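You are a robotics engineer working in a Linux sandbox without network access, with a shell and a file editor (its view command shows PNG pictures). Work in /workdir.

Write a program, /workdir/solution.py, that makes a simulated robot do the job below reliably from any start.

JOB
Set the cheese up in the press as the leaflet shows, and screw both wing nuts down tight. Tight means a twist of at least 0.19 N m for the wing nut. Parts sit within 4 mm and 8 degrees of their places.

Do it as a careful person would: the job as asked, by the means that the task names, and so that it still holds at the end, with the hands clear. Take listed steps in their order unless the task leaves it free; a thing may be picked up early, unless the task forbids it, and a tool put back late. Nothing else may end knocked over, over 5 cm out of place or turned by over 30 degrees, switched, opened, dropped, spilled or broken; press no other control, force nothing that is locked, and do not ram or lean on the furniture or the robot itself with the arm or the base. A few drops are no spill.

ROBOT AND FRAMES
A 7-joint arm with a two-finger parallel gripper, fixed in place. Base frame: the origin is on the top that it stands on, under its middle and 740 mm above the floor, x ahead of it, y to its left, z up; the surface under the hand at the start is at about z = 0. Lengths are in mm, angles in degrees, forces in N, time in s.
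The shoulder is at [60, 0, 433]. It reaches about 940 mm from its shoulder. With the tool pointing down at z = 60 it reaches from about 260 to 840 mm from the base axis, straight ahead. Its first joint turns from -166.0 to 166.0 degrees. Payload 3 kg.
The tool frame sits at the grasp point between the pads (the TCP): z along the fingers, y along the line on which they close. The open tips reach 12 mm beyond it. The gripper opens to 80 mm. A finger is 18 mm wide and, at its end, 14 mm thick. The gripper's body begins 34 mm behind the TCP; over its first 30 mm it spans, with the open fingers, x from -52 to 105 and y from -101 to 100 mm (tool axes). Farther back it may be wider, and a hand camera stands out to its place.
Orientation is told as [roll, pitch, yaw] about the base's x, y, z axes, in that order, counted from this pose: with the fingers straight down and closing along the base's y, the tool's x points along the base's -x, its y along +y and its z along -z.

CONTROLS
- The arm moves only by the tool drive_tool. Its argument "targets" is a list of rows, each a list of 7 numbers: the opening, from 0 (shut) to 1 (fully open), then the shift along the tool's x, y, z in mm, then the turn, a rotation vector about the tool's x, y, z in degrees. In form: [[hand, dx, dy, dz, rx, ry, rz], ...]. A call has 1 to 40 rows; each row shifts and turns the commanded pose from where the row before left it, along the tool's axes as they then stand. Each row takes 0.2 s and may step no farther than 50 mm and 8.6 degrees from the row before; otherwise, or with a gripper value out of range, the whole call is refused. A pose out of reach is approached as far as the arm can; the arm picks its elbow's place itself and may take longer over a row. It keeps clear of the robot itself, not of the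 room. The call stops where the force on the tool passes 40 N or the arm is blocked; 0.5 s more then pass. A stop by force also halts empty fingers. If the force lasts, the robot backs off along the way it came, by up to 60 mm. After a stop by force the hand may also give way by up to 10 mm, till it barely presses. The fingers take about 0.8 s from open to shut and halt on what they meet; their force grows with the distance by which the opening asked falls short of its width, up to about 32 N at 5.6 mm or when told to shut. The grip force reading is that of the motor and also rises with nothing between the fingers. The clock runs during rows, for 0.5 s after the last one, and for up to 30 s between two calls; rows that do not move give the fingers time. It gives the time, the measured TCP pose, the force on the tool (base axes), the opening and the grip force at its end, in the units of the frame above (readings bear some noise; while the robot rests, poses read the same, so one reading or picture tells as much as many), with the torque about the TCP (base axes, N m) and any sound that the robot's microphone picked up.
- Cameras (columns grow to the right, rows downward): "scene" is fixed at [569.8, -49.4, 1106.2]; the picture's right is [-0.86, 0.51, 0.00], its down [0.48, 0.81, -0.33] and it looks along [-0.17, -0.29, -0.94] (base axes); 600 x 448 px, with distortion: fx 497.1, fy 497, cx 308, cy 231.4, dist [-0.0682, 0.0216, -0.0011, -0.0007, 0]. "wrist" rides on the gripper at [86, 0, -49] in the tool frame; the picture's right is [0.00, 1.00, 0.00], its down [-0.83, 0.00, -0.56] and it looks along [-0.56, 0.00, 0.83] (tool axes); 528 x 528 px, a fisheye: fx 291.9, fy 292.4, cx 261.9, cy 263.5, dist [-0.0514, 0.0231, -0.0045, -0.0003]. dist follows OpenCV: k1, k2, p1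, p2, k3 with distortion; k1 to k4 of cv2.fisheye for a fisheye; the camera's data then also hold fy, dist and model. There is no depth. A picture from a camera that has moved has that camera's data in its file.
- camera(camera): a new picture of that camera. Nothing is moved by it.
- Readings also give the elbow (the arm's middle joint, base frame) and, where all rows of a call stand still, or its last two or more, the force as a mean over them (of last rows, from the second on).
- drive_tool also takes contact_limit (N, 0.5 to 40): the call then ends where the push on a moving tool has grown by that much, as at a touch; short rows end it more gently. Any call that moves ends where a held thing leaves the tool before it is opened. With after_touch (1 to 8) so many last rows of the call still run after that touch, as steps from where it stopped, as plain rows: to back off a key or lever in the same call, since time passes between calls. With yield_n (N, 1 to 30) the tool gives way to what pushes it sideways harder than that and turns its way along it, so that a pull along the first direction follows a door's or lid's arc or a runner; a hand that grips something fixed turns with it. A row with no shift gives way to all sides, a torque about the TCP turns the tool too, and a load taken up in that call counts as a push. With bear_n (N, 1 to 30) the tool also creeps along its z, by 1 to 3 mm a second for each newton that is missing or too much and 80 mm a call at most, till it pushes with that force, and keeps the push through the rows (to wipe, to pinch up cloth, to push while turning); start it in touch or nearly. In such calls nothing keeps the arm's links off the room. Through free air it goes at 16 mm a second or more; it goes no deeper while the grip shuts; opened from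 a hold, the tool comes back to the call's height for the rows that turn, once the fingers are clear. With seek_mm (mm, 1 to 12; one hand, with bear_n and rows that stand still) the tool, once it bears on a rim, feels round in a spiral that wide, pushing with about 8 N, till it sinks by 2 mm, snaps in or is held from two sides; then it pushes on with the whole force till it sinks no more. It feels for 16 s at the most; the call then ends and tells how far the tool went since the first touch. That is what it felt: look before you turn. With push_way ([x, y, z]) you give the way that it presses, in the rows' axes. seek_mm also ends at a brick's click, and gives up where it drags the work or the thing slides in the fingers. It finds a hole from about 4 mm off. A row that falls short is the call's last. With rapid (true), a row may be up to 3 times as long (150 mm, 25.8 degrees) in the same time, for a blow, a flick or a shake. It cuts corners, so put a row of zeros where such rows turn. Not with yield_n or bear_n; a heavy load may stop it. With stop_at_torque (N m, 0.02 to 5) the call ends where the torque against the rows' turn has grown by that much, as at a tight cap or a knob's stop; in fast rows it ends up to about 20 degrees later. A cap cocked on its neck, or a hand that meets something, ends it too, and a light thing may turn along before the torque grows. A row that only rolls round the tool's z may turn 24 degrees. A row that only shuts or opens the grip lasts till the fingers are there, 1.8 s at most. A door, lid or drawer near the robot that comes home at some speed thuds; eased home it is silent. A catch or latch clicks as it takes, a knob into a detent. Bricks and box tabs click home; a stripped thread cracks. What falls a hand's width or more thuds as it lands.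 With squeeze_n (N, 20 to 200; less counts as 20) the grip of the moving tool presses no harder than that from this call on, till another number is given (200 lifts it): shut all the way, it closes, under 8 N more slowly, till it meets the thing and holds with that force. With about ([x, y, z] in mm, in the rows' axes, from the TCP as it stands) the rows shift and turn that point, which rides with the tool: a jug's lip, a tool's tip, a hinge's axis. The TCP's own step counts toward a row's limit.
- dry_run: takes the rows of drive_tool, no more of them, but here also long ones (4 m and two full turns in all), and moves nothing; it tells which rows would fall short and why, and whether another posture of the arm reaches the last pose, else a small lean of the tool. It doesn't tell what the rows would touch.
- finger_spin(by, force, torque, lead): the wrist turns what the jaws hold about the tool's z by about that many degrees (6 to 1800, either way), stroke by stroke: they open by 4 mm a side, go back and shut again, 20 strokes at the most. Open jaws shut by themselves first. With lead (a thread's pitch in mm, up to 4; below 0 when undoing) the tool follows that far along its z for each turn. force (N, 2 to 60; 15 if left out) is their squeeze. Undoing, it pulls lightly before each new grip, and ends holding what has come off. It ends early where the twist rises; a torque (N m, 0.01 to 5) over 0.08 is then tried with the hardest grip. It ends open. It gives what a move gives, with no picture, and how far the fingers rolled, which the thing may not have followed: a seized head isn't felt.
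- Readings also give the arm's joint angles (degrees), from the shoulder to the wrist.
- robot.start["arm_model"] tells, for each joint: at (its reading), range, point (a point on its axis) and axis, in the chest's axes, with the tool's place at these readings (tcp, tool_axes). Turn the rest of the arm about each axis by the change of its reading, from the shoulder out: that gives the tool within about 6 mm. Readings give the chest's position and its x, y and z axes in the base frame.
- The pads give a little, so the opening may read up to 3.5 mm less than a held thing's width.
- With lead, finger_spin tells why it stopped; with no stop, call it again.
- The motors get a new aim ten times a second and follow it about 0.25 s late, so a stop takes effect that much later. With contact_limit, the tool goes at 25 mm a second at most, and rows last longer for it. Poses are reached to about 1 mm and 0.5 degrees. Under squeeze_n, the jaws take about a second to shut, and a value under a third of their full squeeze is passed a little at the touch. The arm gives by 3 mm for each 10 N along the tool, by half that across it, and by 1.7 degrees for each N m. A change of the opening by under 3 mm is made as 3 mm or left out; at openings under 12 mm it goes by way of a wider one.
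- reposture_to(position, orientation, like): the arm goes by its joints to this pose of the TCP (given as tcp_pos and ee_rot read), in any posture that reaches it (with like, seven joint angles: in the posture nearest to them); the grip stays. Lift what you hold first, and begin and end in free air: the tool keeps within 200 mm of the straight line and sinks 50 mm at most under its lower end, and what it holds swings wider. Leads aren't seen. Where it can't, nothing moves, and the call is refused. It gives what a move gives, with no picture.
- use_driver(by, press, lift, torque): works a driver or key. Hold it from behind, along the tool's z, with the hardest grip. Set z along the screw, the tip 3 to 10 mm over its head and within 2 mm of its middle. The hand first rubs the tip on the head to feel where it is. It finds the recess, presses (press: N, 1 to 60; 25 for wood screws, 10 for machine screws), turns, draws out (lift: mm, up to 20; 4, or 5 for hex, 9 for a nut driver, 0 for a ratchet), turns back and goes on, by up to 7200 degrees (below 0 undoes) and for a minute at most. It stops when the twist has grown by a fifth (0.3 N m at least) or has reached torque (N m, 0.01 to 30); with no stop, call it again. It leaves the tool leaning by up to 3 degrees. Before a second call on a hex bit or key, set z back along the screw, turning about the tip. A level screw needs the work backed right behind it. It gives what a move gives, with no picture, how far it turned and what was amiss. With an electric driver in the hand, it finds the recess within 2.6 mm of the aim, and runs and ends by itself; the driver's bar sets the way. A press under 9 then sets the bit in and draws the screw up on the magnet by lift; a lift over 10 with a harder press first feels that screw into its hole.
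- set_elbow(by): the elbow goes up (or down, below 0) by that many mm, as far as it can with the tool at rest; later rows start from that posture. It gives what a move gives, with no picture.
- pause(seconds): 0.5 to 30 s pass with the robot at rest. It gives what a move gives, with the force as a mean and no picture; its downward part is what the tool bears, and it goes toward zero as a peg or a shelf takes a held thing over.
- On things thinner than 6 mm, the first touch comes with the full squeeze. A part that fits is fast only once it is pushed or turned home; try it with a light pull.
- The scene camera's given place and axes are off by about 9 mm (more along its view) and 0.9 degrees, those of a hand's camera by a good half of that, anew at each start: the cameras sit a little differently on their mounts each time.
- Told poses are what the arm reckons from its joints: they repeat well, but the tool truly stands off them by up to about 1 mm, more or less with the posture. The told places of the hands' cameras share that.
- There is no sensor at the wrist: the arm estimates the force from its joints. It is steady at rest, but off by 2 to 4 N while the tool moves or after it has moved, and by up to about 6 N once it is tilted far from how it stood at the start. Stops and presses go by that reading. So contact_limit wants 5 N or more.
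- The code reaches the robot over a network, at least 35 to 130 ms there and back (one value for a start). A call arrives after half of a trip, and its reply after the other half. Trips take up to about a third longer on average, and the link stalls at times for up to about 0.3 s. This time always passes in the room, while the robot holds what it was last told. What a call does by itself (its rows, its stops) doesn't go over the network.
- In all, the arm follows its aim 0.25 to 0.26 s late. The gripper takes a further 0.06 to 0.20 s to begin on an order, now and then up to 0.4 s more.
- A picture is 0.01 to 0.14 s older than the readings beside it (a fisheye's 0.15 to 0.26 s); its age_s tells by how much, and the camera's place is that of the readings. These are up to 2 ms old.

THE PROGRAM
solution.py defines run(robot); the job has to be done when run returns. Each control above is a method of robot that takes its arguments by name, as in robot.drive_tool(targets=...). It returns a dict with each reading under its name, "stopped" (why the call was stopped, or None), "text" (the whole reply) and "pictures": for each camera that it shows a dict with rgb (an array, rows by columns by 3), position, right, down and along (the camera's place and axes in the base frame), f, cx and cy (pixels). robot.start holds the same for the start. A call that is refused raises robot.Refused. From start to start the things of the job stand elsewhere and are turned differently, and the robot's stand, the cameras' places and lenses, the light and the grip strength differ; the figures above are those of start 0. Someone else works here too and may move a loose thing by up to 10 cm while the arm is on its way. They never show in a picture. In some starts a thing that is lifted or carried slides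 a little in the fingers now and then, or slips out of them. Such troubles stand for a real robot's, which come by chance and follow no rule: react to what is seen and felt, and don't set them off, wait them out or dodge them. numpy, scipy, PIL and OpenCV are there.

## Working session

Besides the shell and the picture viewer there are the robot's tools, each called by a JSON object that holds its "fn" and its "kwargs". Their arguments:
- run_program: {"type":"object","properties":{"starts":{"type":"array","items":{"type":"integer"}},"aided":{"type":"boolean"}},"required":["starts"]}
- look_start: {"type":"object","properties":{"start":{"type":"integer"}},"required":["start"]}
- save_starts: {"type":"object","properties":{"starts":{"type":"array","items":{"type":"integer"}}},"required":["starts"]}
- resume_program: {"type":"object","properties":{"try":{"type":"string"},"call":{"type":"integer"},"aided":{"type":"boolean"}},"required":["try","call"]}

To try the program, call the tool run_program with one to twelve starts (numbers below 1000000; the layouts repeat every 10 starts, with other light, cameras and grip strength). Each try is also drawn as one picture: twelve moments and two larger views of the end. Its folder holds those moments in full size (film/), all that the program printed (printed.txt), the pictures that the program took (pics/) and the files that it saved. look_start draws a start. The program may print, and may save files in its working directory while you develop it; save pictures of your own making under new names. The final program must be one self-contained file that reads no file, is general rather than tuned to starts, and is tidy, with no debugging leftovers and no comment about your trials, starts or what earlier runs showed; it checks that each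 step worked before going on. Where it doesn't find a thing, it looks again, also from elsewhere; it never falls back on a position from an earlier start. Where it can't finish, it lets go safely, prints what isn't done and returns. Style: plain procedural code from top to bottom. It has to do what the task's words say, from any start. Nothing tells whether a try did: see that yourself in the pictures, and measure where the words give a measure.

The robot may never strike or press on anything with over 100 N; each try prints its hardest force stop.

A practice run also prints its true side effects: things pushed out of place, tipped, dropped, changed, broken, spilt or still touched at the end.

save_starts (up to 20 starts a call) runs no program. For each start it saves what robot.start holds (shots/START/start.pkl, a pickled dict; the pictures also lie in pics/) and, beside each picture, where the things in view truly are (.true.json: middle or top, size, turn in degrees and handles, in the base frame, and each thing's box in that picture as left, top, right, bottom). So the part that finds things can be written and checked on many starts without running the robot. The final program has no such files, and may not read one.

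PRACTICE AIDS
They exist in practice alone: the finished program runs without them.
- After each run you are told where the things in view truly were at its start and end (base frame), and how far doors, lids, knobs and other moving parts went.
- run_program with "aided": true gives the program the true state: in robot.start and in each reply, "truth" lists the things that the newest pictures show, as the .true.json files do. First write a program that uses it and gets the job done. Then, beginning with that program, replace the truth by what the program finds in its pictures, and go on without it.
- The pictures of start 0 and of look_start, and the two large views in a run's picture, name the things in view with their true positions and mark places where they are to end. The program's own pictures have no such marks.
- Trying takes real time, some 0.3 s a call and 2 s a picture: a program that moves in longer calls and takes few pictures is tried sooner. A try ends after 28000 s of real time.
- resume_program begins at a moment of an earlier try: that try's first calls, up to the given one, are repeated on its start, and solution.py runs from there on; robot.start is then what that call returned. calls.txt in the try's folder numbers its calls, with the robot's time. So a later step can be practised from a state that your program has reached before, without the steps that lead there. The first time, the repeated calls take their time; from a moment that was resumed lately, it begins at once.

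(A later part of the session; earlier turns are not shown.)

```bash
cd /workdir/dev; ls; wc -l p[0-9]_*.py; cat p0_head.py p1_arm.py
```

```text
base.py
cal9.npy
cam.py
devhook.py
drop1.py
e1.py
e10.py
e11.py
e2.py
e3.py
e4.py
e5.py
e6.py
e7.py
e8.py
e9.py
empty.py
fit0.py
g1.py
g2.py
g3.py
k2.py
kin.py
lg.sh
mk.sh
mont.py
nutfit.py
off.py
old1
old2
p0_head.py
p1_arm.py
p2_see.py
p3_find.py
p4_track.py
p5_parts.py
p6_nuts.py
p7_run.py
rings.py
s1.py
t1.py
t10.py
t11.py
t12.py
t13.py
t14.py
t15.py
t16.py
t17.py
t18.py
t19.py
t2.py
t20.py
t21.py
t22.py
t23.py
t24.py
t25.py
t26.py
t27.py
t28.py
t29.py
t3.py
t30.py
t31.py
t4.py
t5.py
t6.py
t7.py
t8.py
t9.py
  194 p0_head.py
  281 p1_arm.py
  260 p2_see.py
  182 p3_find.py
  158 p4_track.py
  373 p5_parts.py
  120 p6_nuts.py
   42 p7_run.py
 1610 total
"""Set the cheese up in the press and screw both wing nuts down.

The leaflet's order: whey pan between the pins, mould in the pan, follower on
the curd, bar over both rods, a spring on each rod, a wing nut on each rod.
Lengths are in mm, angles in degrees; poses are 4 x 4 matrices in the base frame.
"""
import contextlib
import functools
import itertools

import cv2
import numpy as np
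from scipy.fft import fft2, ifft2
from scipy.optimize import least_squares
from scipy.sparse.csgraph import shortest_path
from scipy.spatial.transform import Rotation

# ---------------------------------------------------------------- the things

DECK = 32.0
ROD_X = 100.0
ROD_TOP = 220.0
BOARD_TOP = 10.0
PAN_FLOOR = 4.0
CURD_TOP = 52.0
CLUTTER = 45.0
UPRIGHT = 7.0

# A tube is (x, y, inner radius, outer radius, bottom, top); a box is (x, y,
# half length, half width, bottom, top). A thing's origin is under its middle.
TUBES = {
    "press": [(x, 0, 0, 5, DECK, ROD_TOP) for x in (-ROD_X, ROD_X)]
    + [(x, y, 0, 3.8, DECK, 44) for x in (-52.9, 52.9) for y in (-52.9, 52.9)],
    "pan": [(0, 0, 66.6, 68.3, 0.5, 20), (0, 0, 0, 66.6, 0.5, PAN_FLOOR)],
    "mould": [(0, 0, 49.5, 52.7, 0, 85), (0, 0, 0, 59.5, 0, 4), (0, 0, 0, 49.5, 0, CURD_TOP)],
    "follower": [(0, 0, 0, 47, 0.5, 14), (0, 0, 0, 18.8, 14, 60)],
    "spring": [(0, 0, 6.4, 12, 0, 36)],
    "nut": [(0, 0, 5, 10.5, 0, 14)],
    "cheese": [(0, 0, 0, 50, 3, 41)],
}
BOXES = {
    "press": [(0, 0, 129.3, 84.5, 0, DECK - 1)],
    "bar": [(0, 0, 124.8, 20.8, 0, 24)],
    "board": [(0, 0, 85, 60, 0, BOARD_TOP)],
    "nut": [(x, 0, 8, 2.3, 8, 26) for x in (-18, 18)],
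    "stand": [(-15, 47, 175, 175, 65, 100), (10, 0, 125, 100, 100, 240), (-140, 160, 30, 30, 100, 1200)],
    "leaflet": [(0, 24 * i - 84, 210, 12, 0, 33 * (i + 1)) for i in range(8)],
}
ROUND = ("pan", "mould", "follower", "spring", "cheese")

# The height of a part's foot in its place, and the height from which it is led straight down.
SEATS = {"pan": (DECK, 50), "mould": (DECK + PAN_FLOOR, 60), "follower": (DECK + PAN_FLOOR + CURD_TOP, 127),
         "bar": (148, ROD_TOP + 4), "spring": (172, ROD_TOP + 4), "nut": (209, ROD_TOP + 4)}

state = {}  # the robot, its last readings and what it holds
world = {}  # the pose of every thing that has been seen and is not in the hand


class Trouble(Exception):
    """A step did not go as it should."""


# ---------------------------------------------------------------- geometry

def pose(xyz=(0, 0, 0), yaw=0.0, pitch=0.0, roll=0.0):
    frame = np.eye(4)
    frame[:3, :3] = Rotation.from_euler("xyz", [roll, pitch, yaw], degrees=True).as_matrix()
    frame[:3, 3] = xyz
    return frame


DOWN = np.diag([-1.0, 1.0, -1.0, 1.0])
inverse = np.linalg.inv


def hand_pose(xyz, yaw, lean=0.0):
    """Fingers down, the camera behind as seen along yaw; lean tips the fingers forward."""
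    return pose(xyz, yaw, -lean) @ DOWN


def nudge(change):
    """The pose of a shift and a rotation vector."""
    frame = np.eye(4)
    frame[:3, :3] = cv2.Rodrigues(np.radians(change[3:]))[0]
    frame[:3, 3] = change[:3]
    return frame


def shifted(frame, by):
    return pose(by) @ frame


def raised(frame, by):
    return shifted(frame, (0, 0, by))


def carry(frame, points):
    return np.asarray(points, float) @ frame[:3, :3].T + frame[:3, 3]


def heading(vector):
    return np.degrees(np.arctan2(vector[1], vector[0]))


def unit(angle):
    angle = np.radians(angle)
    return np.stack([np.cos(angle), np.sin(angle), 0 * angle], -1)


def wrap(angle, period=360.0):
    return (angle + period / 2) % period - period / 2


def tilt_of(frame):
    return np.degrees(np.arccos(np.clip(frame[2, 2], -1, 1)))


def turn_between(a, b):
    return np.degrees(Rotation.from_matrix(a[:3, :3].T @ b[:3, :3]).as_rotvec())


def angle_between(a, b):
    return np.linalg.norm(turn_between(a, b))


def distance_between(a, b):
    return np.linalg.norm(a[:3, 3] - b[:3, 3])


def poses_between(a, b, step):
    """The straight way from one pose to another, in even steps."""
    shift, turn = b[:3, 3] - a[:3, 3], turn_between(a, b)
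    count = int(max(np.linalg.norm(shift) / step, np.linalg.norm(turn) / min(8.0, step / 2))) + 1
    return [shifted(a @ nudge(np.r_[0, 0, 0, part * turn]), part * shift) for part in np.linspace(0, 1, count + 1)]


def kind_of(name):
    return name.split()[0]


def spun(kind, frame, angle):
    """The same pose of a thing, with its frame spun about its axis by as much of angle as its shape allows."""
    return frame @ pose(yaw=angle if kind in ROUND else 180 * round(angle / 180))


def distance_to(kind, points):
    """Signed distance of points, given in a thing's own frame, from that thing."""
    best = np.full(points.shape[:-1], np.inf)
    x, y, z = np.moveaxis(points, -1, 0)
    gaps = [[abs(x - cx) - a, abs(y - cy) - b, np.maximum(z0 - z, z - z1)]
            for cx, cy, a, b, z0, z1 in BOXES.get(kind, [])]
    for cx, cy, inner, outer, z0, z1 in TUBES.get(kind, []):
        r = np.hypot(x - cx, y - cy)
        gaps.append([np.maximum(r - outer, inner - r if inner else -outer), np.maximum(z0 - z, z - z1)])
    for gap in map(np.array, gaps):
        best = np.minimum(best, np.linalg.norm(np.maximum(gap, 0), axis=0) + np.minimum(gap.max(0), 0))
    return best


def segment(a, b, spacing):
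    """Points along a straight edge, each followed by the edge's direction."""
    a, b = np.array(a, float), np.array(b, float)
    length = np.linalg.norm(b - a)
    count = max(2, int(length / spacing))
    steps = (np.arange(count)[:, None] + 0.5) / count
    return np.c_[a + steps * (b - a), np.tile((b - a) / length, (count, 1))]


def ring(x, y, z, radius, spacing):
    count = max(16, int(2 * np.pi * radius / spacing))
    angles = np.arange(count) * 360.0 / count
    return np.c_[[x, y, z] + radius * unit(angles), unit(angles + 90)]


def rectangle(x, y, a, b, z, spacing):
    corners = [(x + a, y + b, z), (x - a, y + b, z), (x - a, y - b, z), (x + a, y - b, z)]
    return np.vstack([segment(corners[i - 1], corners[i], spacing) for i in range(4)])


@functools.cache
def hull_points(kind):
    edges = [ring(x, y, z, r, 10) for x, y, _, r, *ends in TUBES.get(kind, []) for z in ends]
    edges += [rectangle(x, y, a, b, z, 10) for x, y, a, b, *ends in BOXES.get(kind, []) for z in ends]
    return np.vstack(edges)[:, :3]


def middle_of(kind):
    return np.array([0, 0, hull_points(kind)[:, 2].max() / 2])


def bottom_of(kind, frame):
    return carry(frame, hull_points(kind))[:, 2].min()


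# ---------------------------------------------------------------- the arm

# Balls (x, y, z, radius) that fill the hand, its camera and the last link, in tool axes.
HAND_BALLS = np.array(
    [(0, y, -55, 22) for y in range(-81, 82, 18)]
    + [(0, y, -80, 30) for y in range(-75, 76, 25)]
    + [(-38, 0, -58, 18), (-38, 0, -84, 18), (92, 0, -62, 21), (58, 0, -77, 12), (0, -75, -138, 28)]
    + [(0, 0, z, 47) for z in (-140, -180, -220, -255)], float)
# Balls of the wrist and forearm: (back along the forearm, along joint 6's axis, radius).
ARM_BALLS = np.array([(0, 0, 50), (0, 55, 52), (60, 80, 42), (120, 85, 42), (180, 55, 50),
                      (240, 10, 58), (310, 0, 60)], float)
LIMIT_MARGIN = np.array([5, 5, 5, 1.5, 5, 2, 6])
LONGEST_LEG = np.array([25, 25, 25, 25, 25, 25, 90])


def arm_at(joints):
    """A point and the axis of every joint, and the tool's pose."""
    model = state["arm"]
    turn, shift = np.eye(3), state["chest"]
    points, axes = [], []
    for axis, point, angle in zip(model["axis"], model["point"], np.radians(joints - model["at"])):
        points.append(turn @ point + shift)
        axes.append(turn @ axis)
        step = cv2.Rodrigues(axis * angle)[0]
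        shift = shift + turn @ (point - step @ point)
        turn = turn @ step
    tool = np.eye(4)
    tool[:3, :3] = turn @ model["tool_axes"].T
    tool[:3, 3] = turn @ model["tcp"] + shift
    return np.array(points), np.array(axes), tool


def joint_limits():
    """Limits a little inside the true ones, which also keep the elbow up, bent and near the arm's plane."""
    low, high = state["arm"]["range"].T + [LIMIT_MARGIN, -LIMIT_MARGIN]
    low[1:4], high[2] = (-55, -65, 36), 65
    return low, high


def joints_for(target, seed):
    """Joint angles near seed that put the tool at target, or None."""
    low, high = joint_limits()
    stiffness = np.array([0.002, 0.002, 0.02, 0.002, 0.02, 0.002, 0.002])
    joints = np.clip(seed, low, high)
    for _ in range(40):
        points, axes, tool = arm_at(joints)
        twist = cv2.Rodrigues(target[:3, :3] @ tool[:3, :3].T)[0].ravel()
        error = np.r_[target[:3, 3] - tool[:3, 3], 200 * twist]
        jacobian = np.radians(np.r_[np.cross(axes, tool[:3, 3] - points).T, 200 * axes.T])
        push = jacobian.T @ error + stiffness ** 2 * (seed - joints)
        normal = jacobian.T @ jacobian + np.diag(stiffness ** 2 + 1e-5 * error @ error)
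        step = np.linalg.solve(normal, push)
        free = ~(((joints <= low) & (step < 0)) | ((joints >= high) & (step > 0)))
        step[:] = 0
        step[free] = np.linalg.solve(normal[np.ix_(free, free)], push[free])
        joints = np.clip(joints + step * min(1, 20 / (abs(step).max() + 1e-9)), low, high)
        if abs(step).max() < 0.02:
            break
    return joints if np.linalg.norm(error) < 0.5 else None


def from_shoulder(xyz):
    """Level distance and bearing of a point from the shoulder."""
    offset = np.asarray(xyz)[:2] - state["arm"]["point"][0][:2]
    return np.linalg.norm(offset), heading(offset)


def polar(distance, bearing, z):
    return np.r_[state["arm"]["point"][0][:2], z] + distance * unit(bearing)


def posture_for(target, folded=False):
    """Joint angles for a pose, elbow up. Folded, the hand hangs inside the wrist: for near things."""
    distance, bearing = from_shoulder(target[:3, 3])
    roll = bearing - heading(target[:3, 1]) + 90
    if folded:
        seed = [bearing + 5, 25, 10, 155, 150, -5, roll - 150]
    else:
        seed = [bearing, 25, 0, np.interp(distance, [300, 800], [160, 70]), 0, 25, roll]
    seed[6] = wrap(seed[6] + 45) - 45
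    return joints_for(target, np.array(seed, float))


def room_at(points, ignore=()):
    """How far each point is from the nearest known thing."""
    return np.min([distance_to(kind_of(name), carry(inverse(frame), points))
                   for name, frame in world.items() if name not in ignore], axis=0)


def room_for(joints, opening, ignore=(), grip=None, floor=-5.0):
    """The distances of the arm's parts, and of what it holds, from the things around and from a floor."""
    points, axes, tool = arm_at(joints)
    fingers = [(0, side * (opening / 2 + out), z, 9)
               for side in (-1, 1) for out, z in ((6, 3), (9, -12), (16, -26))]
    balls = np.r_[HAND_BALLS, fingers]
    centres = np.r_[carry(tool, balls[:, :3]),
                    points[5] - ARM_BALLS[:, :1] * axes[4] + ARM_BALLS[:, 1:2] * axes[5]]
    radii = np.r_[balls[:, 3], ARM_BALLS[:, 2]]
    if grip:
        load = carry(tool @ grip[1], hull_points(kind_of(grip[0])))
        centres, radii = np.r_[centres, load], np.r_[radii, np.zeros(len(load))]
    return np.minimum(room_at(centres, ignore), centres[:, 2] - floor) - radii


def clearance(joints):
    return room_for(joints, state["gap"], grip=state["grip"], floor=CLUTTER).min()


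def swing_is_clear(a, b, margin):
    return all(clearance(joints) >= margin for joints in np.linspace(a, b, int(abs(b - a).max() / 2.5) + 2))


def way_is_clear(poses):
    """Whether the hand can carry its load straight from each of these poses to the next."""
    joints = state["joints"]
    for a, b in zip(poses, poses[1:]):
        for hand in poses_between(a, b, 20):
            joints = joints_for(hand, joints)
            if joints is None or room_for(joints, state["gap"], grip=state["grip"], floor=0).min() < 6:
                return False
    return True


def stops_near(joints):
    """Postures above and beside a given one, from which the way may be clear."""
    tool = arm_at(joints)[2]
    distance, bearing = from_shoulder(tool[:3, 3])
    z = tool[2, 3]
    if abs(joints[4]) > 60:
        stops = [posture_for(hand_pose(polar(225, bearing, 215), bearing + 180), folded=True)]
        for reach, height in ((max(distance, 312), 200), (312, 345), (290, 430)):
            above = hand_pose(polar(reach, bearing, height), bearing - joints[6])
            stops.append(joints_for(above, np.array([bearing, 0, 0, 160, 0, 30, joints[6]])))
        return stops
    reach = np.clip(distance, 312, 760)
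    places = [(reach, 0, height) for height in (z + 50, z + 110, 345) if z < height <= 345]
    places.append((np.clip(distance, 290, 700), 0, 430))
    if state["grip"] and z < 250:
        places += [(reach, side * np.degrees(170 / reach), z + up) for side in (-1, 1) for up in (0, 70)]
    stops = []
    for reach, aside, height in places:
        above = pose(yaw=aside) @ tool
        above[:3, 3] = polar(reach, bearing + aside, height)
        stops.append(joints_for(above, joints + [aside, 0, 0, 0, 0, 0, 0]))
    return stops


def shortest_route(stops, margin):
    """The cheapest chain of clear swings from the first of these postures to the second, or None."""
    at_ends = min(margin, clearance(stops[0]) - 1.5, clearance(stops[1]) - 1.5)
    stops = np.array(stops[:2] + [joints for joints in stops[2:] if clearance(joints) > margin])
    heights = np.array([arm_at(joints)[2][2, 3] for joints in stops])
    cost = abs(stops[:, None] - stops).max(2) + 25 + heights * (0.2 if state["grip"] else 0)
    is_clear = functools.cache(lambda a, b: swing_is_clear(stops[a], stops[b], at_ends if min(a, b) < 2 else margin))
    while True:
        before = shortest_path(cost, indices=0, return_predecessors=True)[1]
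        if before[1] < 0:
            return None
        route = [1]
        while route[0]:
            route.insert(0, before[route[0]])
        blocked_leg = next((leg for leg in zip(route, route[1:]) if not is_clear(*leg)), None)
        if not blocked_leg:
            return list(stops[route[1:]])
        cost[blocked_leg] = np.inf


def route_to(goal):
    """Postures to swing through, ending with goal, that keep clear of everything known."""
    ends = [state["joints"], goal]
    stops = [joints for end in ends for joints in stops_near(end) if joints is not None]
    scatter = state["dice"].normal(0, (15, 15, 20, 8, 35, 20, 35), (60, 1, 7))
    others = list(np.clip(ends + scatter, *joint_limits()).reshape(-1, 7))
    for via, margin in ((stops, 20), (stops, 10), (stops + others[:40], 10), (stops + others, 6)):
        route = shortest_route(ends + via, margin)
        if route:
            return route
    raise Trouble("no clear way for the arm")


# ---------------------------------------------------------------- moving

def note(reply):
    roll, pitch, yaw = reply["ee_rot"]
    state.update(tool=pose(reply["tcp_pos"], yaw, pitch, roll) @ DOWN, gap=reply["finger_gap"],
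                 joints=np.array(reply["joint angles"], float), force=np.array(reply["contact_force"]),
                 torque=np.array(reply["torque"]))
    return reply


def holds():
    return 0.4 * state["width"] < state["gap"] < 1.15 * state["width"] + 2


def drive(rows, **options):
    """Run rows of (shift, turn) with the present opening. Returns why it stopped, or None."""
    rows = [[state["opening"] / 80] + [float(v) for v in row] for row in rows]
    for first in range(0, len(rows), 40):
        stopped = note(state["robot"].drive_tool(targets=rows[first:first + 40], **options))["stopped"]
        if state["grip"] and not holds():
            raise Trouble(f"the {kind_of(state['grip'][0])} slipped out of the fingers")
        if stopped:
            return stopped
    return None


STILL = [0.0] * 6


def rows_to(target, step):
    poses = poses_between(state["tool"], target, step)
    return [np.r_[(inverse(a) @ b)[:3, 3], turn_between(a, b)] for a, b in zip(poses, poses[1:])]


def move(target, step=25.0):
    """Go straight to a pose through free air."""
    stopped = drive(rows_to(target, step))
    if stopped or distance_between(state["tool"], target) > 6:
        raise Trouble(f"the hand did not get to its place ({stopped})")


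def move_exactly(target, step=25.0):
    move(target, step)
    for _ in range(3):
        if distance_between(state["tool"], target) < 0.3 and angle_between(state["tool"], target) < 0.2:
            break
        drive(rows_to(target, step) + [STILL])


def feel_to(target, step=2.0):
    """Go slowly toward a pose; True if something was touched on the way. An early touch is felt twice."""
    touch = np.full(3, np.inf)
    for _ in range(4):
        if not drive(rows_to(target, step), contact_limit=7.0):
            return False
        here = state["tool"][:3, 3]
        if np.linalg.norm(here - target[:3, 3]) < 8 or np.linalg.norm(here - touch) < 2.5:
            break
        touch = here
    return True


def set_opening(width):
    state["opening"] = float(np.clip(width, 0, 80))
    drive([STILL])


def swing(goal):
    """Go by the joints, in legs so short that the arm keeps to the planned way."""
    legs = int((abs(goal - state["joints"]) / LONGEST_LEG).max()) + 1
    for joints in np.linspace(state["joints"], goal, legs + 1)[1:]:
        tool = arm_at(joints)[2]
        angles = Rotation.from_matrix((tool @ DOWN)[:3, :3]).as_euler("xyz", degrees=True)
        try:
            reply = state["robot"].reposture_to(position=tool[:3, 3].tolist(), orientation=angles.tolist(),
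                                                like=joints.tolist())
        except state["robot"].Refused as refusal:
            raise Trouble(f"the arm cannot swing there ({refusal})")
        if note(reply)["stopped"]:
            raise Trouble(f"the arm was stopped on its way ({reply['stopped']})")


def travel(goal):
    """Take the arm to the joint angles goal, round everything in the way."""
    if goal is None:
        raise Trouble("a place is out of reach")
    for joints in route_to(goal):
        swing(joints)


def begin(robot):
    world.clear()
    world["stand"] = pose()
    state.clear()
    state.update(robot=robot, opening=80.0, grip=None, mount=np.eye(4), lost={}, dice=np.random.default_rng(0),
                 arm={key: np.array(value, float) for key, value in robot.start["arm_model"].items()},
                 chest=np.array(robot.start["chest position"], float))
    state["arm"]["axis"] /= np.linalg.norm(state["arm"]["axis"], axis=1)[:, None]
    note(robot.start)
```

```bash
cd /workdir/dev; cat p2_see.py p3_find.py
```

```text
# ---------------------------------------------------------------- seeing

def view_of(reply, camera):
    view = dict(reply["pictures"][camera])
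    view["told"] = np.eye(4)
    view["told"][:3] = np.array([view["right"], view["down"], view["along"], view["position"]], float).T
    view["image"] = cv2.GaussianBlur(view["rgb"].astype(np.float32), (0, 0), 0.6)
    view.update(on_hand=camera == "wrist", tool=state["tool"], gap=state["gap"])
    return view


def look(camera="wrist"):
    """Take a picture with the arm at rest."""
    note(state["robot"].pause(seconds=0.5))
    return view_of(state["robot"].camera(camera=camera), camera)


def camera_of(view, mount=None):
    if not view["on_hand"]:
        return view["told"]
    return view["told"] @ (state["mount"] if mount is None else mount)


def project(view, points, mount=None):
    camera = camera_of(view, mount)
    x, y, z = np.moveaxis((points - camera[:3, 3]) @ camera[:3, :3], -1, 0)
    k = view["dist"]
    if view["model"] == "fisheye":
        r = np.hypot(x, y) + 1e-9
        angle = np.minimum(np.arctan2(r, z), 1.5)
        scale = angle * np.polyval([k[3], k[2], k[1], k[0], 1], angle ** 2) / r
        u, v = x * scale, y * scale
    else:
        x, y = (np.clip(c / np.maximum(z, 1), -1.2, 1.2) for c in (x, y))
        r = x * x + y * y
        scale = np.polyval([k[4], k[1], k[0], 1], r)
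        u = x * scale + 2 * k[2] * x * y + k[3] * (r + 2 * x * x)
        v = y * scale + 2 * k[3] * x * y + k[2] * (r + 2 * y * y)
    return np.stack([view["f"] * u + view["cx"], view["fy"] * v + view["cy"]], -1)


def sample(image, pixels):
    pixels = pixels.astype(np.float32)
    return cv2.remap(image, pixels[..., 0], pixels[..., 1], cv2.INTER_LINEAR)


def blocked(points, eye, boxes, tubes, shrink=0.4):
    """Which of the sight lines from the points to the eye pass through these solids."""
    ray = eye - points + 1e-9
    hit = np.zeros(points.shape[:-1], bool)
    for x, y, a, b, z0, z1 in boxes:
        low, high = np.array([x - a, y - b, z0]) + shrink, np.array([x + a, y + b, z1]) - shrink
        t0, t1 = (low - points) / ray, (high - points) / ray
        hit |= np.maximum(np.minimum(t0, t1).max(-1), 0) < np.minimum(np.maximum(t0, t1).min(-1), 1)
    for x, y, inner, outer, z0, z1 in tubes:
        t0, t1 = ((z - points[..., 2]) / ray[..., 2] for z in (z0 + shrink, z1 - shrink))
        first, last = np.maximum(np.minimum(t0, t1), 0), np.minimum(np.maximum(t0, t1), 1)
        flat, way = points[..., :2] - (x, y), ray[..., :2]
        nearest = np.clip(-(flat * way).sum(-1) / (way * way).sum(-1), first, last)
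        near, r0, r1 = (np.linalg.norm(flat + t[..., None] * way, axis=-1) for t in (nearest, first, last))
        hit |= (first < last) & (near < outer - shrink) & (np.maximum(r0, r1) > inner + shrink)
    return hit


def in_sight(view, points, things):
    """Which points lie in the picture, hidden neither by the hand nor by any of the things."""
    pixels = project(view, points)
    size = np.array(view["rgb"].shape[1::-1])
    seen = ((pixels > 4) & (pixels < size - 5)).all(-1)
    eye = camera_of(view)[:3, 3]
    solids = [(frame, BOXES.get(kind_of(name), []), TUBES.get(kind_of(name), []))
              for name, frame in things.items() if name != "leaflet"]
    if view["on_hand"]:
        seen &= np.linalg.norm(pixels - (view["cx"], view["cy"]), axis=-1) < 284
        half = view["gap"] / 2
        hand = [(0, 0, 25, 105, -110, -31)]
        for side in (-1, 1):
            hand += [(0, side * (half + 8), 10, 7.5, -12, 13), (0, side * (half + 17), 13, 14, -36, -8)]
        solids.append((view["tool"], hand, []))
    for frame, boxes, tubes in solids:
        back = inverse(frame)
        seen &= ~blocked(carry(back, points), carry(back, eye), boxes, tubes)
    return seen


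LEAFLET = np.array([(-210, -96, 0), (210, -96, 0), (210, 96, 265), (-210, 96, 265)])
WING = [(9, 3.5), (21.8, 9), (25.8, 20), (22.5, 27), (15, 26.2), (8, 14)]
NUT_PARTS = [np.vstack([ring(0, 0, 0, 12, 3), ring(0, 0, 14, 9.5, 3)])[:, :3]] + [
    np.array([(side * x, y, z) for x, z in WING for y in (-2.25, 2.25)]) for side in (-1, 1)]


def silhouette(parts, eye):
    """The outer contour, seen from eye, of a thing that is made of convex parts."""
    axes = np.linalg.svd(eye[None])[2]

    def flat(points):
        local = (points - eye) @ axes.T
        return (100 * local[:, 1:] / local[:, :1]).astype(np.float32)

    loops = [part[cv2.convexHull(flat(part), returnPoints=False)[:, 0]] for part in parts]
    edges = []
    for loop in loops:
        edge = np.vstack([segment(a, b, 1.2) for a, b in zip(loop, np.roll(loop, 1, 0))])
        others = [flat(other) for other in loops if other is not loop]
        edges.append(edge[[all(cv2.pointPolygonTest(other, tuple(spot), True) < -0.3 for other in others)
                           for spot in flat(edge[:, :3])]])
    return np.vstack(edges)


def outline(kind, eye):
    """The edges of a thing that stand out when seen from eye: points, each with its direction."""
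    edges = []

    def rim(x, y, z, radius, facing, spacing):
        """facing: 1 keeps the half toward the eye, -1 the other half, 0 all of it."""
        edge = ring(x, y, z, radius, spacing)
        outward = (edge[:, :2] - (x, y)) / radius
        edges.append(edge[facing * ((eye[:2] - edge[:, :2]) * outward).sum(1) >= 0])

    def flanks(x, y, radius, z0, z1, spacing):
        reach = np.linalg.norm(eye[:2] - (x, y))
        if reach > 1.5 * radius:
            for side in (-1, 1):
                foot = (x, y, 0) + radius * unit(heading(eye[:2] - (x, y))
                                                 + side * np.degrees(np.arccos(radius / reach)))
                edges.append(segment(foot + (0, 0, z0), foot + (0, 0, z1), spacing))

    if kind in ("press", "bar", "board"):
        _, _, a, b, _, top = BOXES[kind][0]
        edge = rectangle(0, 0, a, b, top, 6 if kind == "press" else 3)
        outward = np.c_[edge[:, 4], -edge[:, 3]]
        if kind == "press":
            edge[((eye[:2] - edge[:, :2]) * outward).sum(1) > 0, 2] = 0
        edges.append(edge)
    if kind == "press":
        for x in (-ROD_X, ROD_X):
            flanks(x, 0, 5, 60, ROD_TOP - 4, 6)
            rim(x, 0, ROD_TOP - 0.7, 4.8, -1, 1.5)
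    elif kind == "bar":
        for x in (-ROD_X, ROD_X):
            rim(x, 0, 24, 6, 0, 1)
    elif kind == "spring":
        for z, facing in ((36, -1 if eye[2] > 36 else 1), (0, -1 if eye[2] < 0 else 1)):
            rim(0, 0, z, 12, facing, 0.8)
            if facing < 0 and abs(eye[2] - z) > 0.25 * np.linalg.norm(eye[:2]):
                rim(0, 0, z, 6.4, 0, 0.8)
        flanks(0, 0, 12, 0, 36, 0.8)
    elif kind == "pan":
        rim(0, 0, 20.5, 68.6, 0, 4)
        rim(0, 0, 4.2, 64.8, -1, 4)
        flanks(0, 0, 68.3, 0, 20, 4)
    elif kind == "mould":
        rim(0, 0, 86, 52.7, -1, 3.5)
        rim(0, 0, 86, 49.5, 1, 3.5)
        rim(0, 0, 0, 59.5, 1, 3.5)
        flanks(0, 0, 52.7, 30, 85, 3.5)
    elif kind == "follower":
        rim(0, 0, 60, 18.8, 0, 2)
        rim(0, 0, 14, 47, 0, 3)
        rim(0, 0, 1, 47, 1, 3)
        flanks(0, 0, 18.8, 18, 58, 3)
    elif kind == "cheese":
        rim(0, 0, 41, 50, -1, 4)
        rim(0, 0, 3, 50, 1, 4)
    elif kind == "nut":
        edges.append(silhouette(NUT_PARTS, eye))
    elif kind == "leaflet":
        edges += [segment(a, b, 10) for a, b in zip(LEAFLET, np.roll(LEAFLET, 1, 0))]
    return np.vstack(edges)


def visible_edges(name, frame, view):
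    edges = outline(kind_of(name), carry(inverse(frame), camera_of(view)[:3, 3]))
    things = {**world, name: frame}
    if kind_of(name) == "nut":
        del things[name]
    if state["grip"] and state["grip"][0] != name:
        things[state["grip"][0]] = view["tool"] @ state["grip"][1]
    return edges[in_sight(view, carry(frame, edges[:, :3]), things)]


def edge_profiles(view, frame, edges, offsets):
    """Where the edges fall in the picture, their normals, and the contrast at offsets along those."""
    pixels = project(view, carry(frame, edges[:, :3]))
    along = project(view, carry(frame, edges[:, :3] + 0.2 * edges[:, 3:])) - pixels
    along /= np.linalg.norm(along, axis=1)[:, None] + 1e-9
    normal = np.c_[-along[:, 1], along[:, 0]]
    spots = pixels[:, None] + offsets[:, None] * normal[:, None]
    step = sum(sign * sample(view["image"], spots + (sign * 0.5 * normal + aside * along)[:, None])
               for sign in (-1, 1) for aside in (-1, 0, 1))
    return pixels, normal, np.linalg.norm(step, axis=2) / 3


def match_edges(view, frame, edges, reach):
    """The picture's edge next to each edge point: its place, its normal and whether there is one."""
    offsets = np.arange(-reach - 0.5, reach + 0.6, 0.5)
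    pixels, normal, contrast = edge_profiles(view, frame, edges, offsets)
    peak = (contrast[:, 1:-1] >= contrast[:, :-2]) & (contrast[:, 1:-1] > contrast[:, 2:])
    best = np.argmax(peak * contrast[:, 1:-1] * np.exp(-0.5 * (offsets[1:-1] / reach) ** 2), axis=1)
    rows = np.arange(len(edges))
    before, top, after = (contrast[rows, best + i] for i in range(3))
    offset = offsets[best + 1] + 0.25 * np.clip((before - after) / (before - 2 * top + after - 1e-9), -1, 1)
    return pixels + offset[:, None] * normal, normal, peak[rows, best] & (top > 6)


# How far (x, y, z, and turns about them) a pose may be expected to lie from its first guess.
STANDING = (20, 20, 0, 0, 0, 10)
FREE = (8, 8, 8, 8, 8, 8)


def fit(name, guess, views, spread=STANDING, reaches=(5, 3, 2, 1.5), pivot=None, near=None, calibrate=False):
    """Fit a thing's outline to the pictures. Returns its pose and the share of edge points that agree.

    The spread is counted in the axes of pivot, or of the thing. With near, only the edges close to
    that point of the thing count. With calibrate, the wrist camera's place on its mount is fitted too.
    """
    spread = np.r_[spread, np.array([8, 8, 8, 1, 1, 0]) * calibrate]
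    spread[5] *= kind_of(name) not in ROUND
    pivot = guess if pivot is None else pivot
    from_pivot, first_mount = inverse(pivot) @ guess, state["mount"]

    def poses(values):
        return pivot @ nudge(spread[:6] * values[:6]) @ from_pivot, first_mount @ nudge(spread[6:] * values[6:])

    def misfit(values, matches):
        frame, mount = poses(values)
        return np.concatenate([((project(view, carry(frame, points), mount) - spots) * normal).sum(1)
                               for view, points, spots, normal in matches] + [0.5 * values])

    frame, change, share = guess, np.zeros(12), 0.0
    for reach in reaches:
        matches, count = [], 0
        for view in views:
            edges = visible_edges(name, frame, view)
            if near is not None:
                edges = edges[np.linalg.norm(edges[:, :3] - near, axis=1) < 45]
            count += len(edges)
            if len(edges):
                spots, normal, found = match_edges(view, frame, edges, reach)
                matches.append((view, edges[found, :3], spots[found], normal[found]))
        if sum(len(match[1]) for match in matches) < 10:
            return guess, 0.0
        result = least_squares(misfit, change, args=(matches,), loss="cauchy", f_scale=max(0.4, reach / 4),
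                               max_nfev=25)
        change = result.x
        frame, state["mount"] = poses(change)
        share = (abs(result.fun[:-12]) < 0.8).sum() / max(count, 50 if near is None else 15)
    return frame, share


def fit_near(name, guess, views, spread, pivot=None, trust=0.0):
    """The best of several fits, begun to all sides of the guess. With trust, a fit that keeps to it is preferred."""
    pivot = guess if pivot is None else pivot
    starts = [np.zeros(6)] + [side * 0.8 * step for step in np.diag(spread) if step.max() > 2 for side in (-1, 1)]
    fits = [fit(name, pivot @ nudge(start) @ inverse(pivot) @ guess, views, spread, reaches, pivot)
            for start in starts for reaches in ((3, 2, 1.5), (10, 6, 4, 2.5, 1.5))]
    changes = np.array([angle_between(guess, frame) + distance_between(guess, frame) for frame, _ in fits])
    return fits[np.argmax([share for _, share in fits] - 0.005 * changes - trust * np.minimum(changes / 6, 1))]


# ---------------------------------------------------------------- finding

# A thing's tint, as the logarithms of red over green and of blue over green.
TINTS = {"press": (0.38, -0.3), "pan": (0.04, -0.04), "mould": (0, -0.07), "follower": (0.09, -0.27),
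         "bar": (0.46, -0.4), "board": (0.42, -0.38), "leaflet": (0, -0.05), "spring": (-0.42, 0.5),
         "nut": (0.42, -0.65), "cheese": (0.15, -0.58)}
TABLE_TINT = np.array([0.14, -0.22])
# The share of its outline that has to agree with the picture for a thing to count as seen.
SURE = {"press": 0.42, "pan": 0.5, "mould": 0.45, "follower": 0.55, "bar": 0.55, "board": 0.5,
        "leaflet": 0.3, "spring": 0.5, "nut": 0.5, "cheese": 0.45}


def tint_of(colours):
    logs = np.log(colours + 8)
    return logs[..., ::2] - logs[..., 1:2]


def stencil(kind):
    """The level edges by which a thing is searched for, the search's cell size and its step of turn."""
    if kind == "press":
        return [rectangle(0, 0, 129.3, 84.5, 31, 3), rectangle(0, 0, 129.3, 84.5, 0, 6)], 4, 3
    if kind == "bar":
        return [rectangle(0, 0, 124.8, 20.8, 24, 4)] + [ring(x, 0, 24, 6, 1) for x in (-ROD_X, ROD_X)], 2.5, 2
    if kind == "board":
        return [rectangle(0, 0, 85, 60, BOARD_TOP - 2, 3)], 3, 3
    if kind == "leaflet":
        return [segment(*LEAFLET[:2], 8)] + [segment((x, -77, 28), (x, -57, 28), 1.5) for x in (-210, 210)], 4, 2
    if kind == "nut":
        wings = [rectangle(x, 0, 7, 2.3, 22, 1.5) for x in (-19, 19)]
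        return [ring(0, 0, 14, 9.5, 2), ring(0, 0, 0, 12, 3)] + wings, 1, 8
    rings = {"pan": [(20, 67.5)], "mould": [(85, 52), (0, 59.5)], "follower": [(14, 47), (60, 18.8)],
             "spring": [(36, 12), (36, 6.4)], "cheese": [(41, 50), (3, 50)]}[kind]
    return [ring(0, 0, z, radius, radius / 16) for z, radius in rings], min(2.5, rings[0][1] / 10), 360


def edge_map(kind, view, points):
    """Edges next to a thing's tint on a level grid, as complex numbers of twice the normal's angle."""
    seen = cv2.erode(in_sight(view, points, {}).astype(np.uint8), np.ones((5, 5)))
    image = cv2.GaussianBlur(sample(view["image"], project(view, points)), (0, 0), 0.8)
    alike = np.exp(-((tint_of(image) - TINTS[kind]) ** 2).sum(2) / 0.2 ** 2)
    slope = cv2.Sobel(image, -1, 1, 0) + 1j * cv2.Sobel(image, -1, 0, 1)
    edges = (slope ** 2).sum(2) / ((abs(slope) ** 2).sum(2) + 80.0 ** 2)
    return (seen * cv2.dilate(cv2.blur(alike, (3, 3)), np.ones((7, 7))) * edges).astype(np.complex64)


def level_grid(kind, radius, cell):
    """A grid about the origin, wide enough for a thing anywhere within radius."""
    half = int((radius + np.linalg.norm(hull_points(kind), axis=1).max()) / cell) + 3
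    steps = (np.arange(cv2.getOptimalDFTSize(2 * half)) - half) * cell
    return np.stack(np.broadcast_arrays(steps, steps[:, None], 0), -1)


def spectrum(points, directions, grid):
    """The filter that sums an edge map along these edges."""
    marks = np.zeros(grid.shape[:2], np.complex64)
    spots = np.round(points / (grid[0, 1, 0] - grid[0, 0, 0])).astype(int) % len(grid)
    np.add.at(marks, (spots[:, 1], spots[:, 0]), -np.exp(2j * np.arctan2(directions[:, 1], directions[:, 0])))
    return fft2(marks).conj()


def peaks(trials, grid, radius, count, apart):
    """The best poses and their scores, from trials of a pose and its scores when shifted over the grid."""
    best, winner, poses = np.zeros(grid.shape[:2]), np.zeros(grid.shape[:2], int), []
    for frame, score in trials:
        winner[score > best] = len(poses)
        best = np.maximum(best, score)
        poses.append(frame)
    best[np.linalg.norm(grid, axis=2) > radius] = 0
    found = []
    for _ in range(count):
        spot = np.unravel_index(best.argmax(), best.shape)
        found.append((shifted(poses[winner[spot]], grid[spot]), best[spot]))
        best[np.linalg.norm(grid - grid[spot], axis=2) < apart] = 0
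    return found


def upright_trials(kind, views, around, grid):
    """Scores of a thing that stands at the height of around, in each of its turns."""
    edges, _, step = stencil(kind)
    edges = np.vstack(edges)
    layers = {z: fft2(sum(edge_map(kind, view, grid + around + (0, 0, z)) for view in views))
              for z in set(edges[:, 2])}
    for turn in range(0, 360 if kind == "leaflet" else 180, step):
        points, directions = (carry(pose(yaw=turn), part) for part in (edges[:, :3], edges[:, 3:]))
        total = sum(layer * spectrum(points[edges[:, 2] == z], directions[edges[:, 2] == z], grid)
                    for z, layer in layers.items())
        yield pose(around, turn), ifft2(total).real / len(edges)


def attitudes(kind):
    """The ways in which a part may lie after a fall."""
    if kind == "bar":
        return [pose(yaw=yaw, pitch=pitch) for yaw in range(0, 180, 3) for pitch in (-12, 0, 12)]
    tilts = {"spring": (45, 90), "nut": (40, 90, 121), "follower": (15, 30, 45)}.get(kind, (12, 24))
    upright = [pose(yaw=yaw) for yaw in range(0, 180, 10 if kind == "nut" else 180)]
    return upright + [pose(yaw=yaw, roll=tilt) for tilt in tilts for yaw in range(0, 360, 30 if tilt < 60 else 10)]


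def fallen_trials(kind, views, around, grid, heights):
    """Scores of a part whose middle is near around and at one of the heights, in each of its attitudes."""
    layers = {z: [fft2(edge_map(kind, view, grid + (*around[:2], z))) for view in views] for z in heights}
    for attitude in attitudes(kind):
        frame = attitude @ pose(-middle_of(kind))
        filters, count = [], 0
        for view in views:
            eye = camera_of(view)[:3, 3] - around
            edges = outline(kind, carry(inverse(frame), eye))
            ends = carry(frame, [edges[:, :3], edges[:, :3] + edges[:, 3:]])
            cast = eye + (ends - eye) * eye[2] / (eye[2] - ends[..., 2:])
            filters.append(spectrum(cast[0], cast[1] - cast[0], grid))
            count += len(edges)
        for z in heights:
            if z + bottom_of(kind, frame) > -10:
                total = sum(layer * one for layer, one in zip(layers[z], filters))
                yield shifted(frame, (*around[:2], z)), ifft2(total).real / count


def tint_at(views, frame, edges):
    points = carry(frame, edges[:, :3])
    tints = np.vstack([tint_of(sample(view["image"], project(view, points)[None])[0])[in_sight(view, points, {})]
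                       for view in views])
    return np.median(tints, axis=0) if len(tints) > 10 else np.full(2, np.nan)


def stands_out(kind, frame, views):
    """Whether a straight-edged thing at this pose differs in tint from the table round it as it should."""
    if kind == "leaflet":
        inside, outside = segment((-200, -88, 11), (200, 0, 132), 8), segment((-200, -115, 0), (200, -115, 0), 8)
    elif kind in ("press", "bar", "board"):
        _, _, a, b, _, top = BOXES[kind][0]
        inside, outside = rectangle(0, 0, a - 8, b - 8, top, 8), rectangle(0, 0, a + 25, b + 25, 0, 8)
    else:
        return True
    inside, outside = tint_at(views, frame, inside), tint_at(views, frame, outside)
    contrast = TINTS[kind] - TABLE_TINT
    return (inside - outside) @ contrast > 0.5 * contrast @ contrast and abs(outside - TABLE_TINT).max() < 0.2


def is_free(name, frame):
    """Whether a thing at this pose would be clear of all the other things."""
    body = carry(frame, hull_points(kind_of(name)) * 0.86 + (0, 0, 3))
    return room_at(body, ignore=[name] + riders_of(name)).min() > -1


def riders_of(name):
    """The things that stand on the press or on the peg board."""
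    if name not in ("press", "board") or name not in world:
        return []
    return [other for other, frame in world.items() if other != name and frame[2, 3] > 5
            and distance_to(name, carry(inverse(world[name]), np.r_[frame[:2, 3], 5])) < 0]


def find(name, views, around, radius):
    """Search the pictures for an upright thing at the height of around. Returns its pose, or None."""
    kind, found = kind_of(name), []
    cell = stencil(kind)[1]
    grid = level_grid(kind, radius, cell)
    for guess, score in peaks(upright_trials(kind, views, np.asarray(around, float), grid), grid, radius, 5, 10 * cell):
        if score > 0.1 and is_free(name, guess) and stands_out(kind, guess, views):
            frame, share = fit(name, guess, views)
            if share > SURE[kind]:
                found.append((score * share, frame))
    return max(found, key=lambda entry: entry[0])[1] if found else None


def find_fallen(name, views, around, radius):
    """Search the pictures for a part that may lie in any way and on anything. Returns its pose, or None."""
    kind, found = kind_of(name), []
    middle, cell = middle_of(kind), stencil(kind)[1]
    wide, close = level_grid(kind, radius, cell), level_grid(kind, 25, cell)
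    heights = np.arange(10, max(135, SEATS[kind][0] + 40), 15)
    for rough, _ in peaks(fallen_trials(kind, views, np.r_[around[:2], 30], wide, heights), wide, radius, 6, 25):
        centre = carry(rough, middle)
        trials = fallen_trials(kind, views, centre, close, centre[2] + np.arange(-18, 19, 6))
        for guess, score in peaks(trials, close, 25, 3, 4):
            if score > 0.15:
                frame, share = fit(name, guess, views, FREE, pivot=guess @ pose(middle))
                if share > SURE[kind] and is_free(name, frame) and bottom_of(kind, frame) > -8:
                    found.append((score * share, frame))
    return max(found, key=lambda entry: entry[0])[1] if found else None
```

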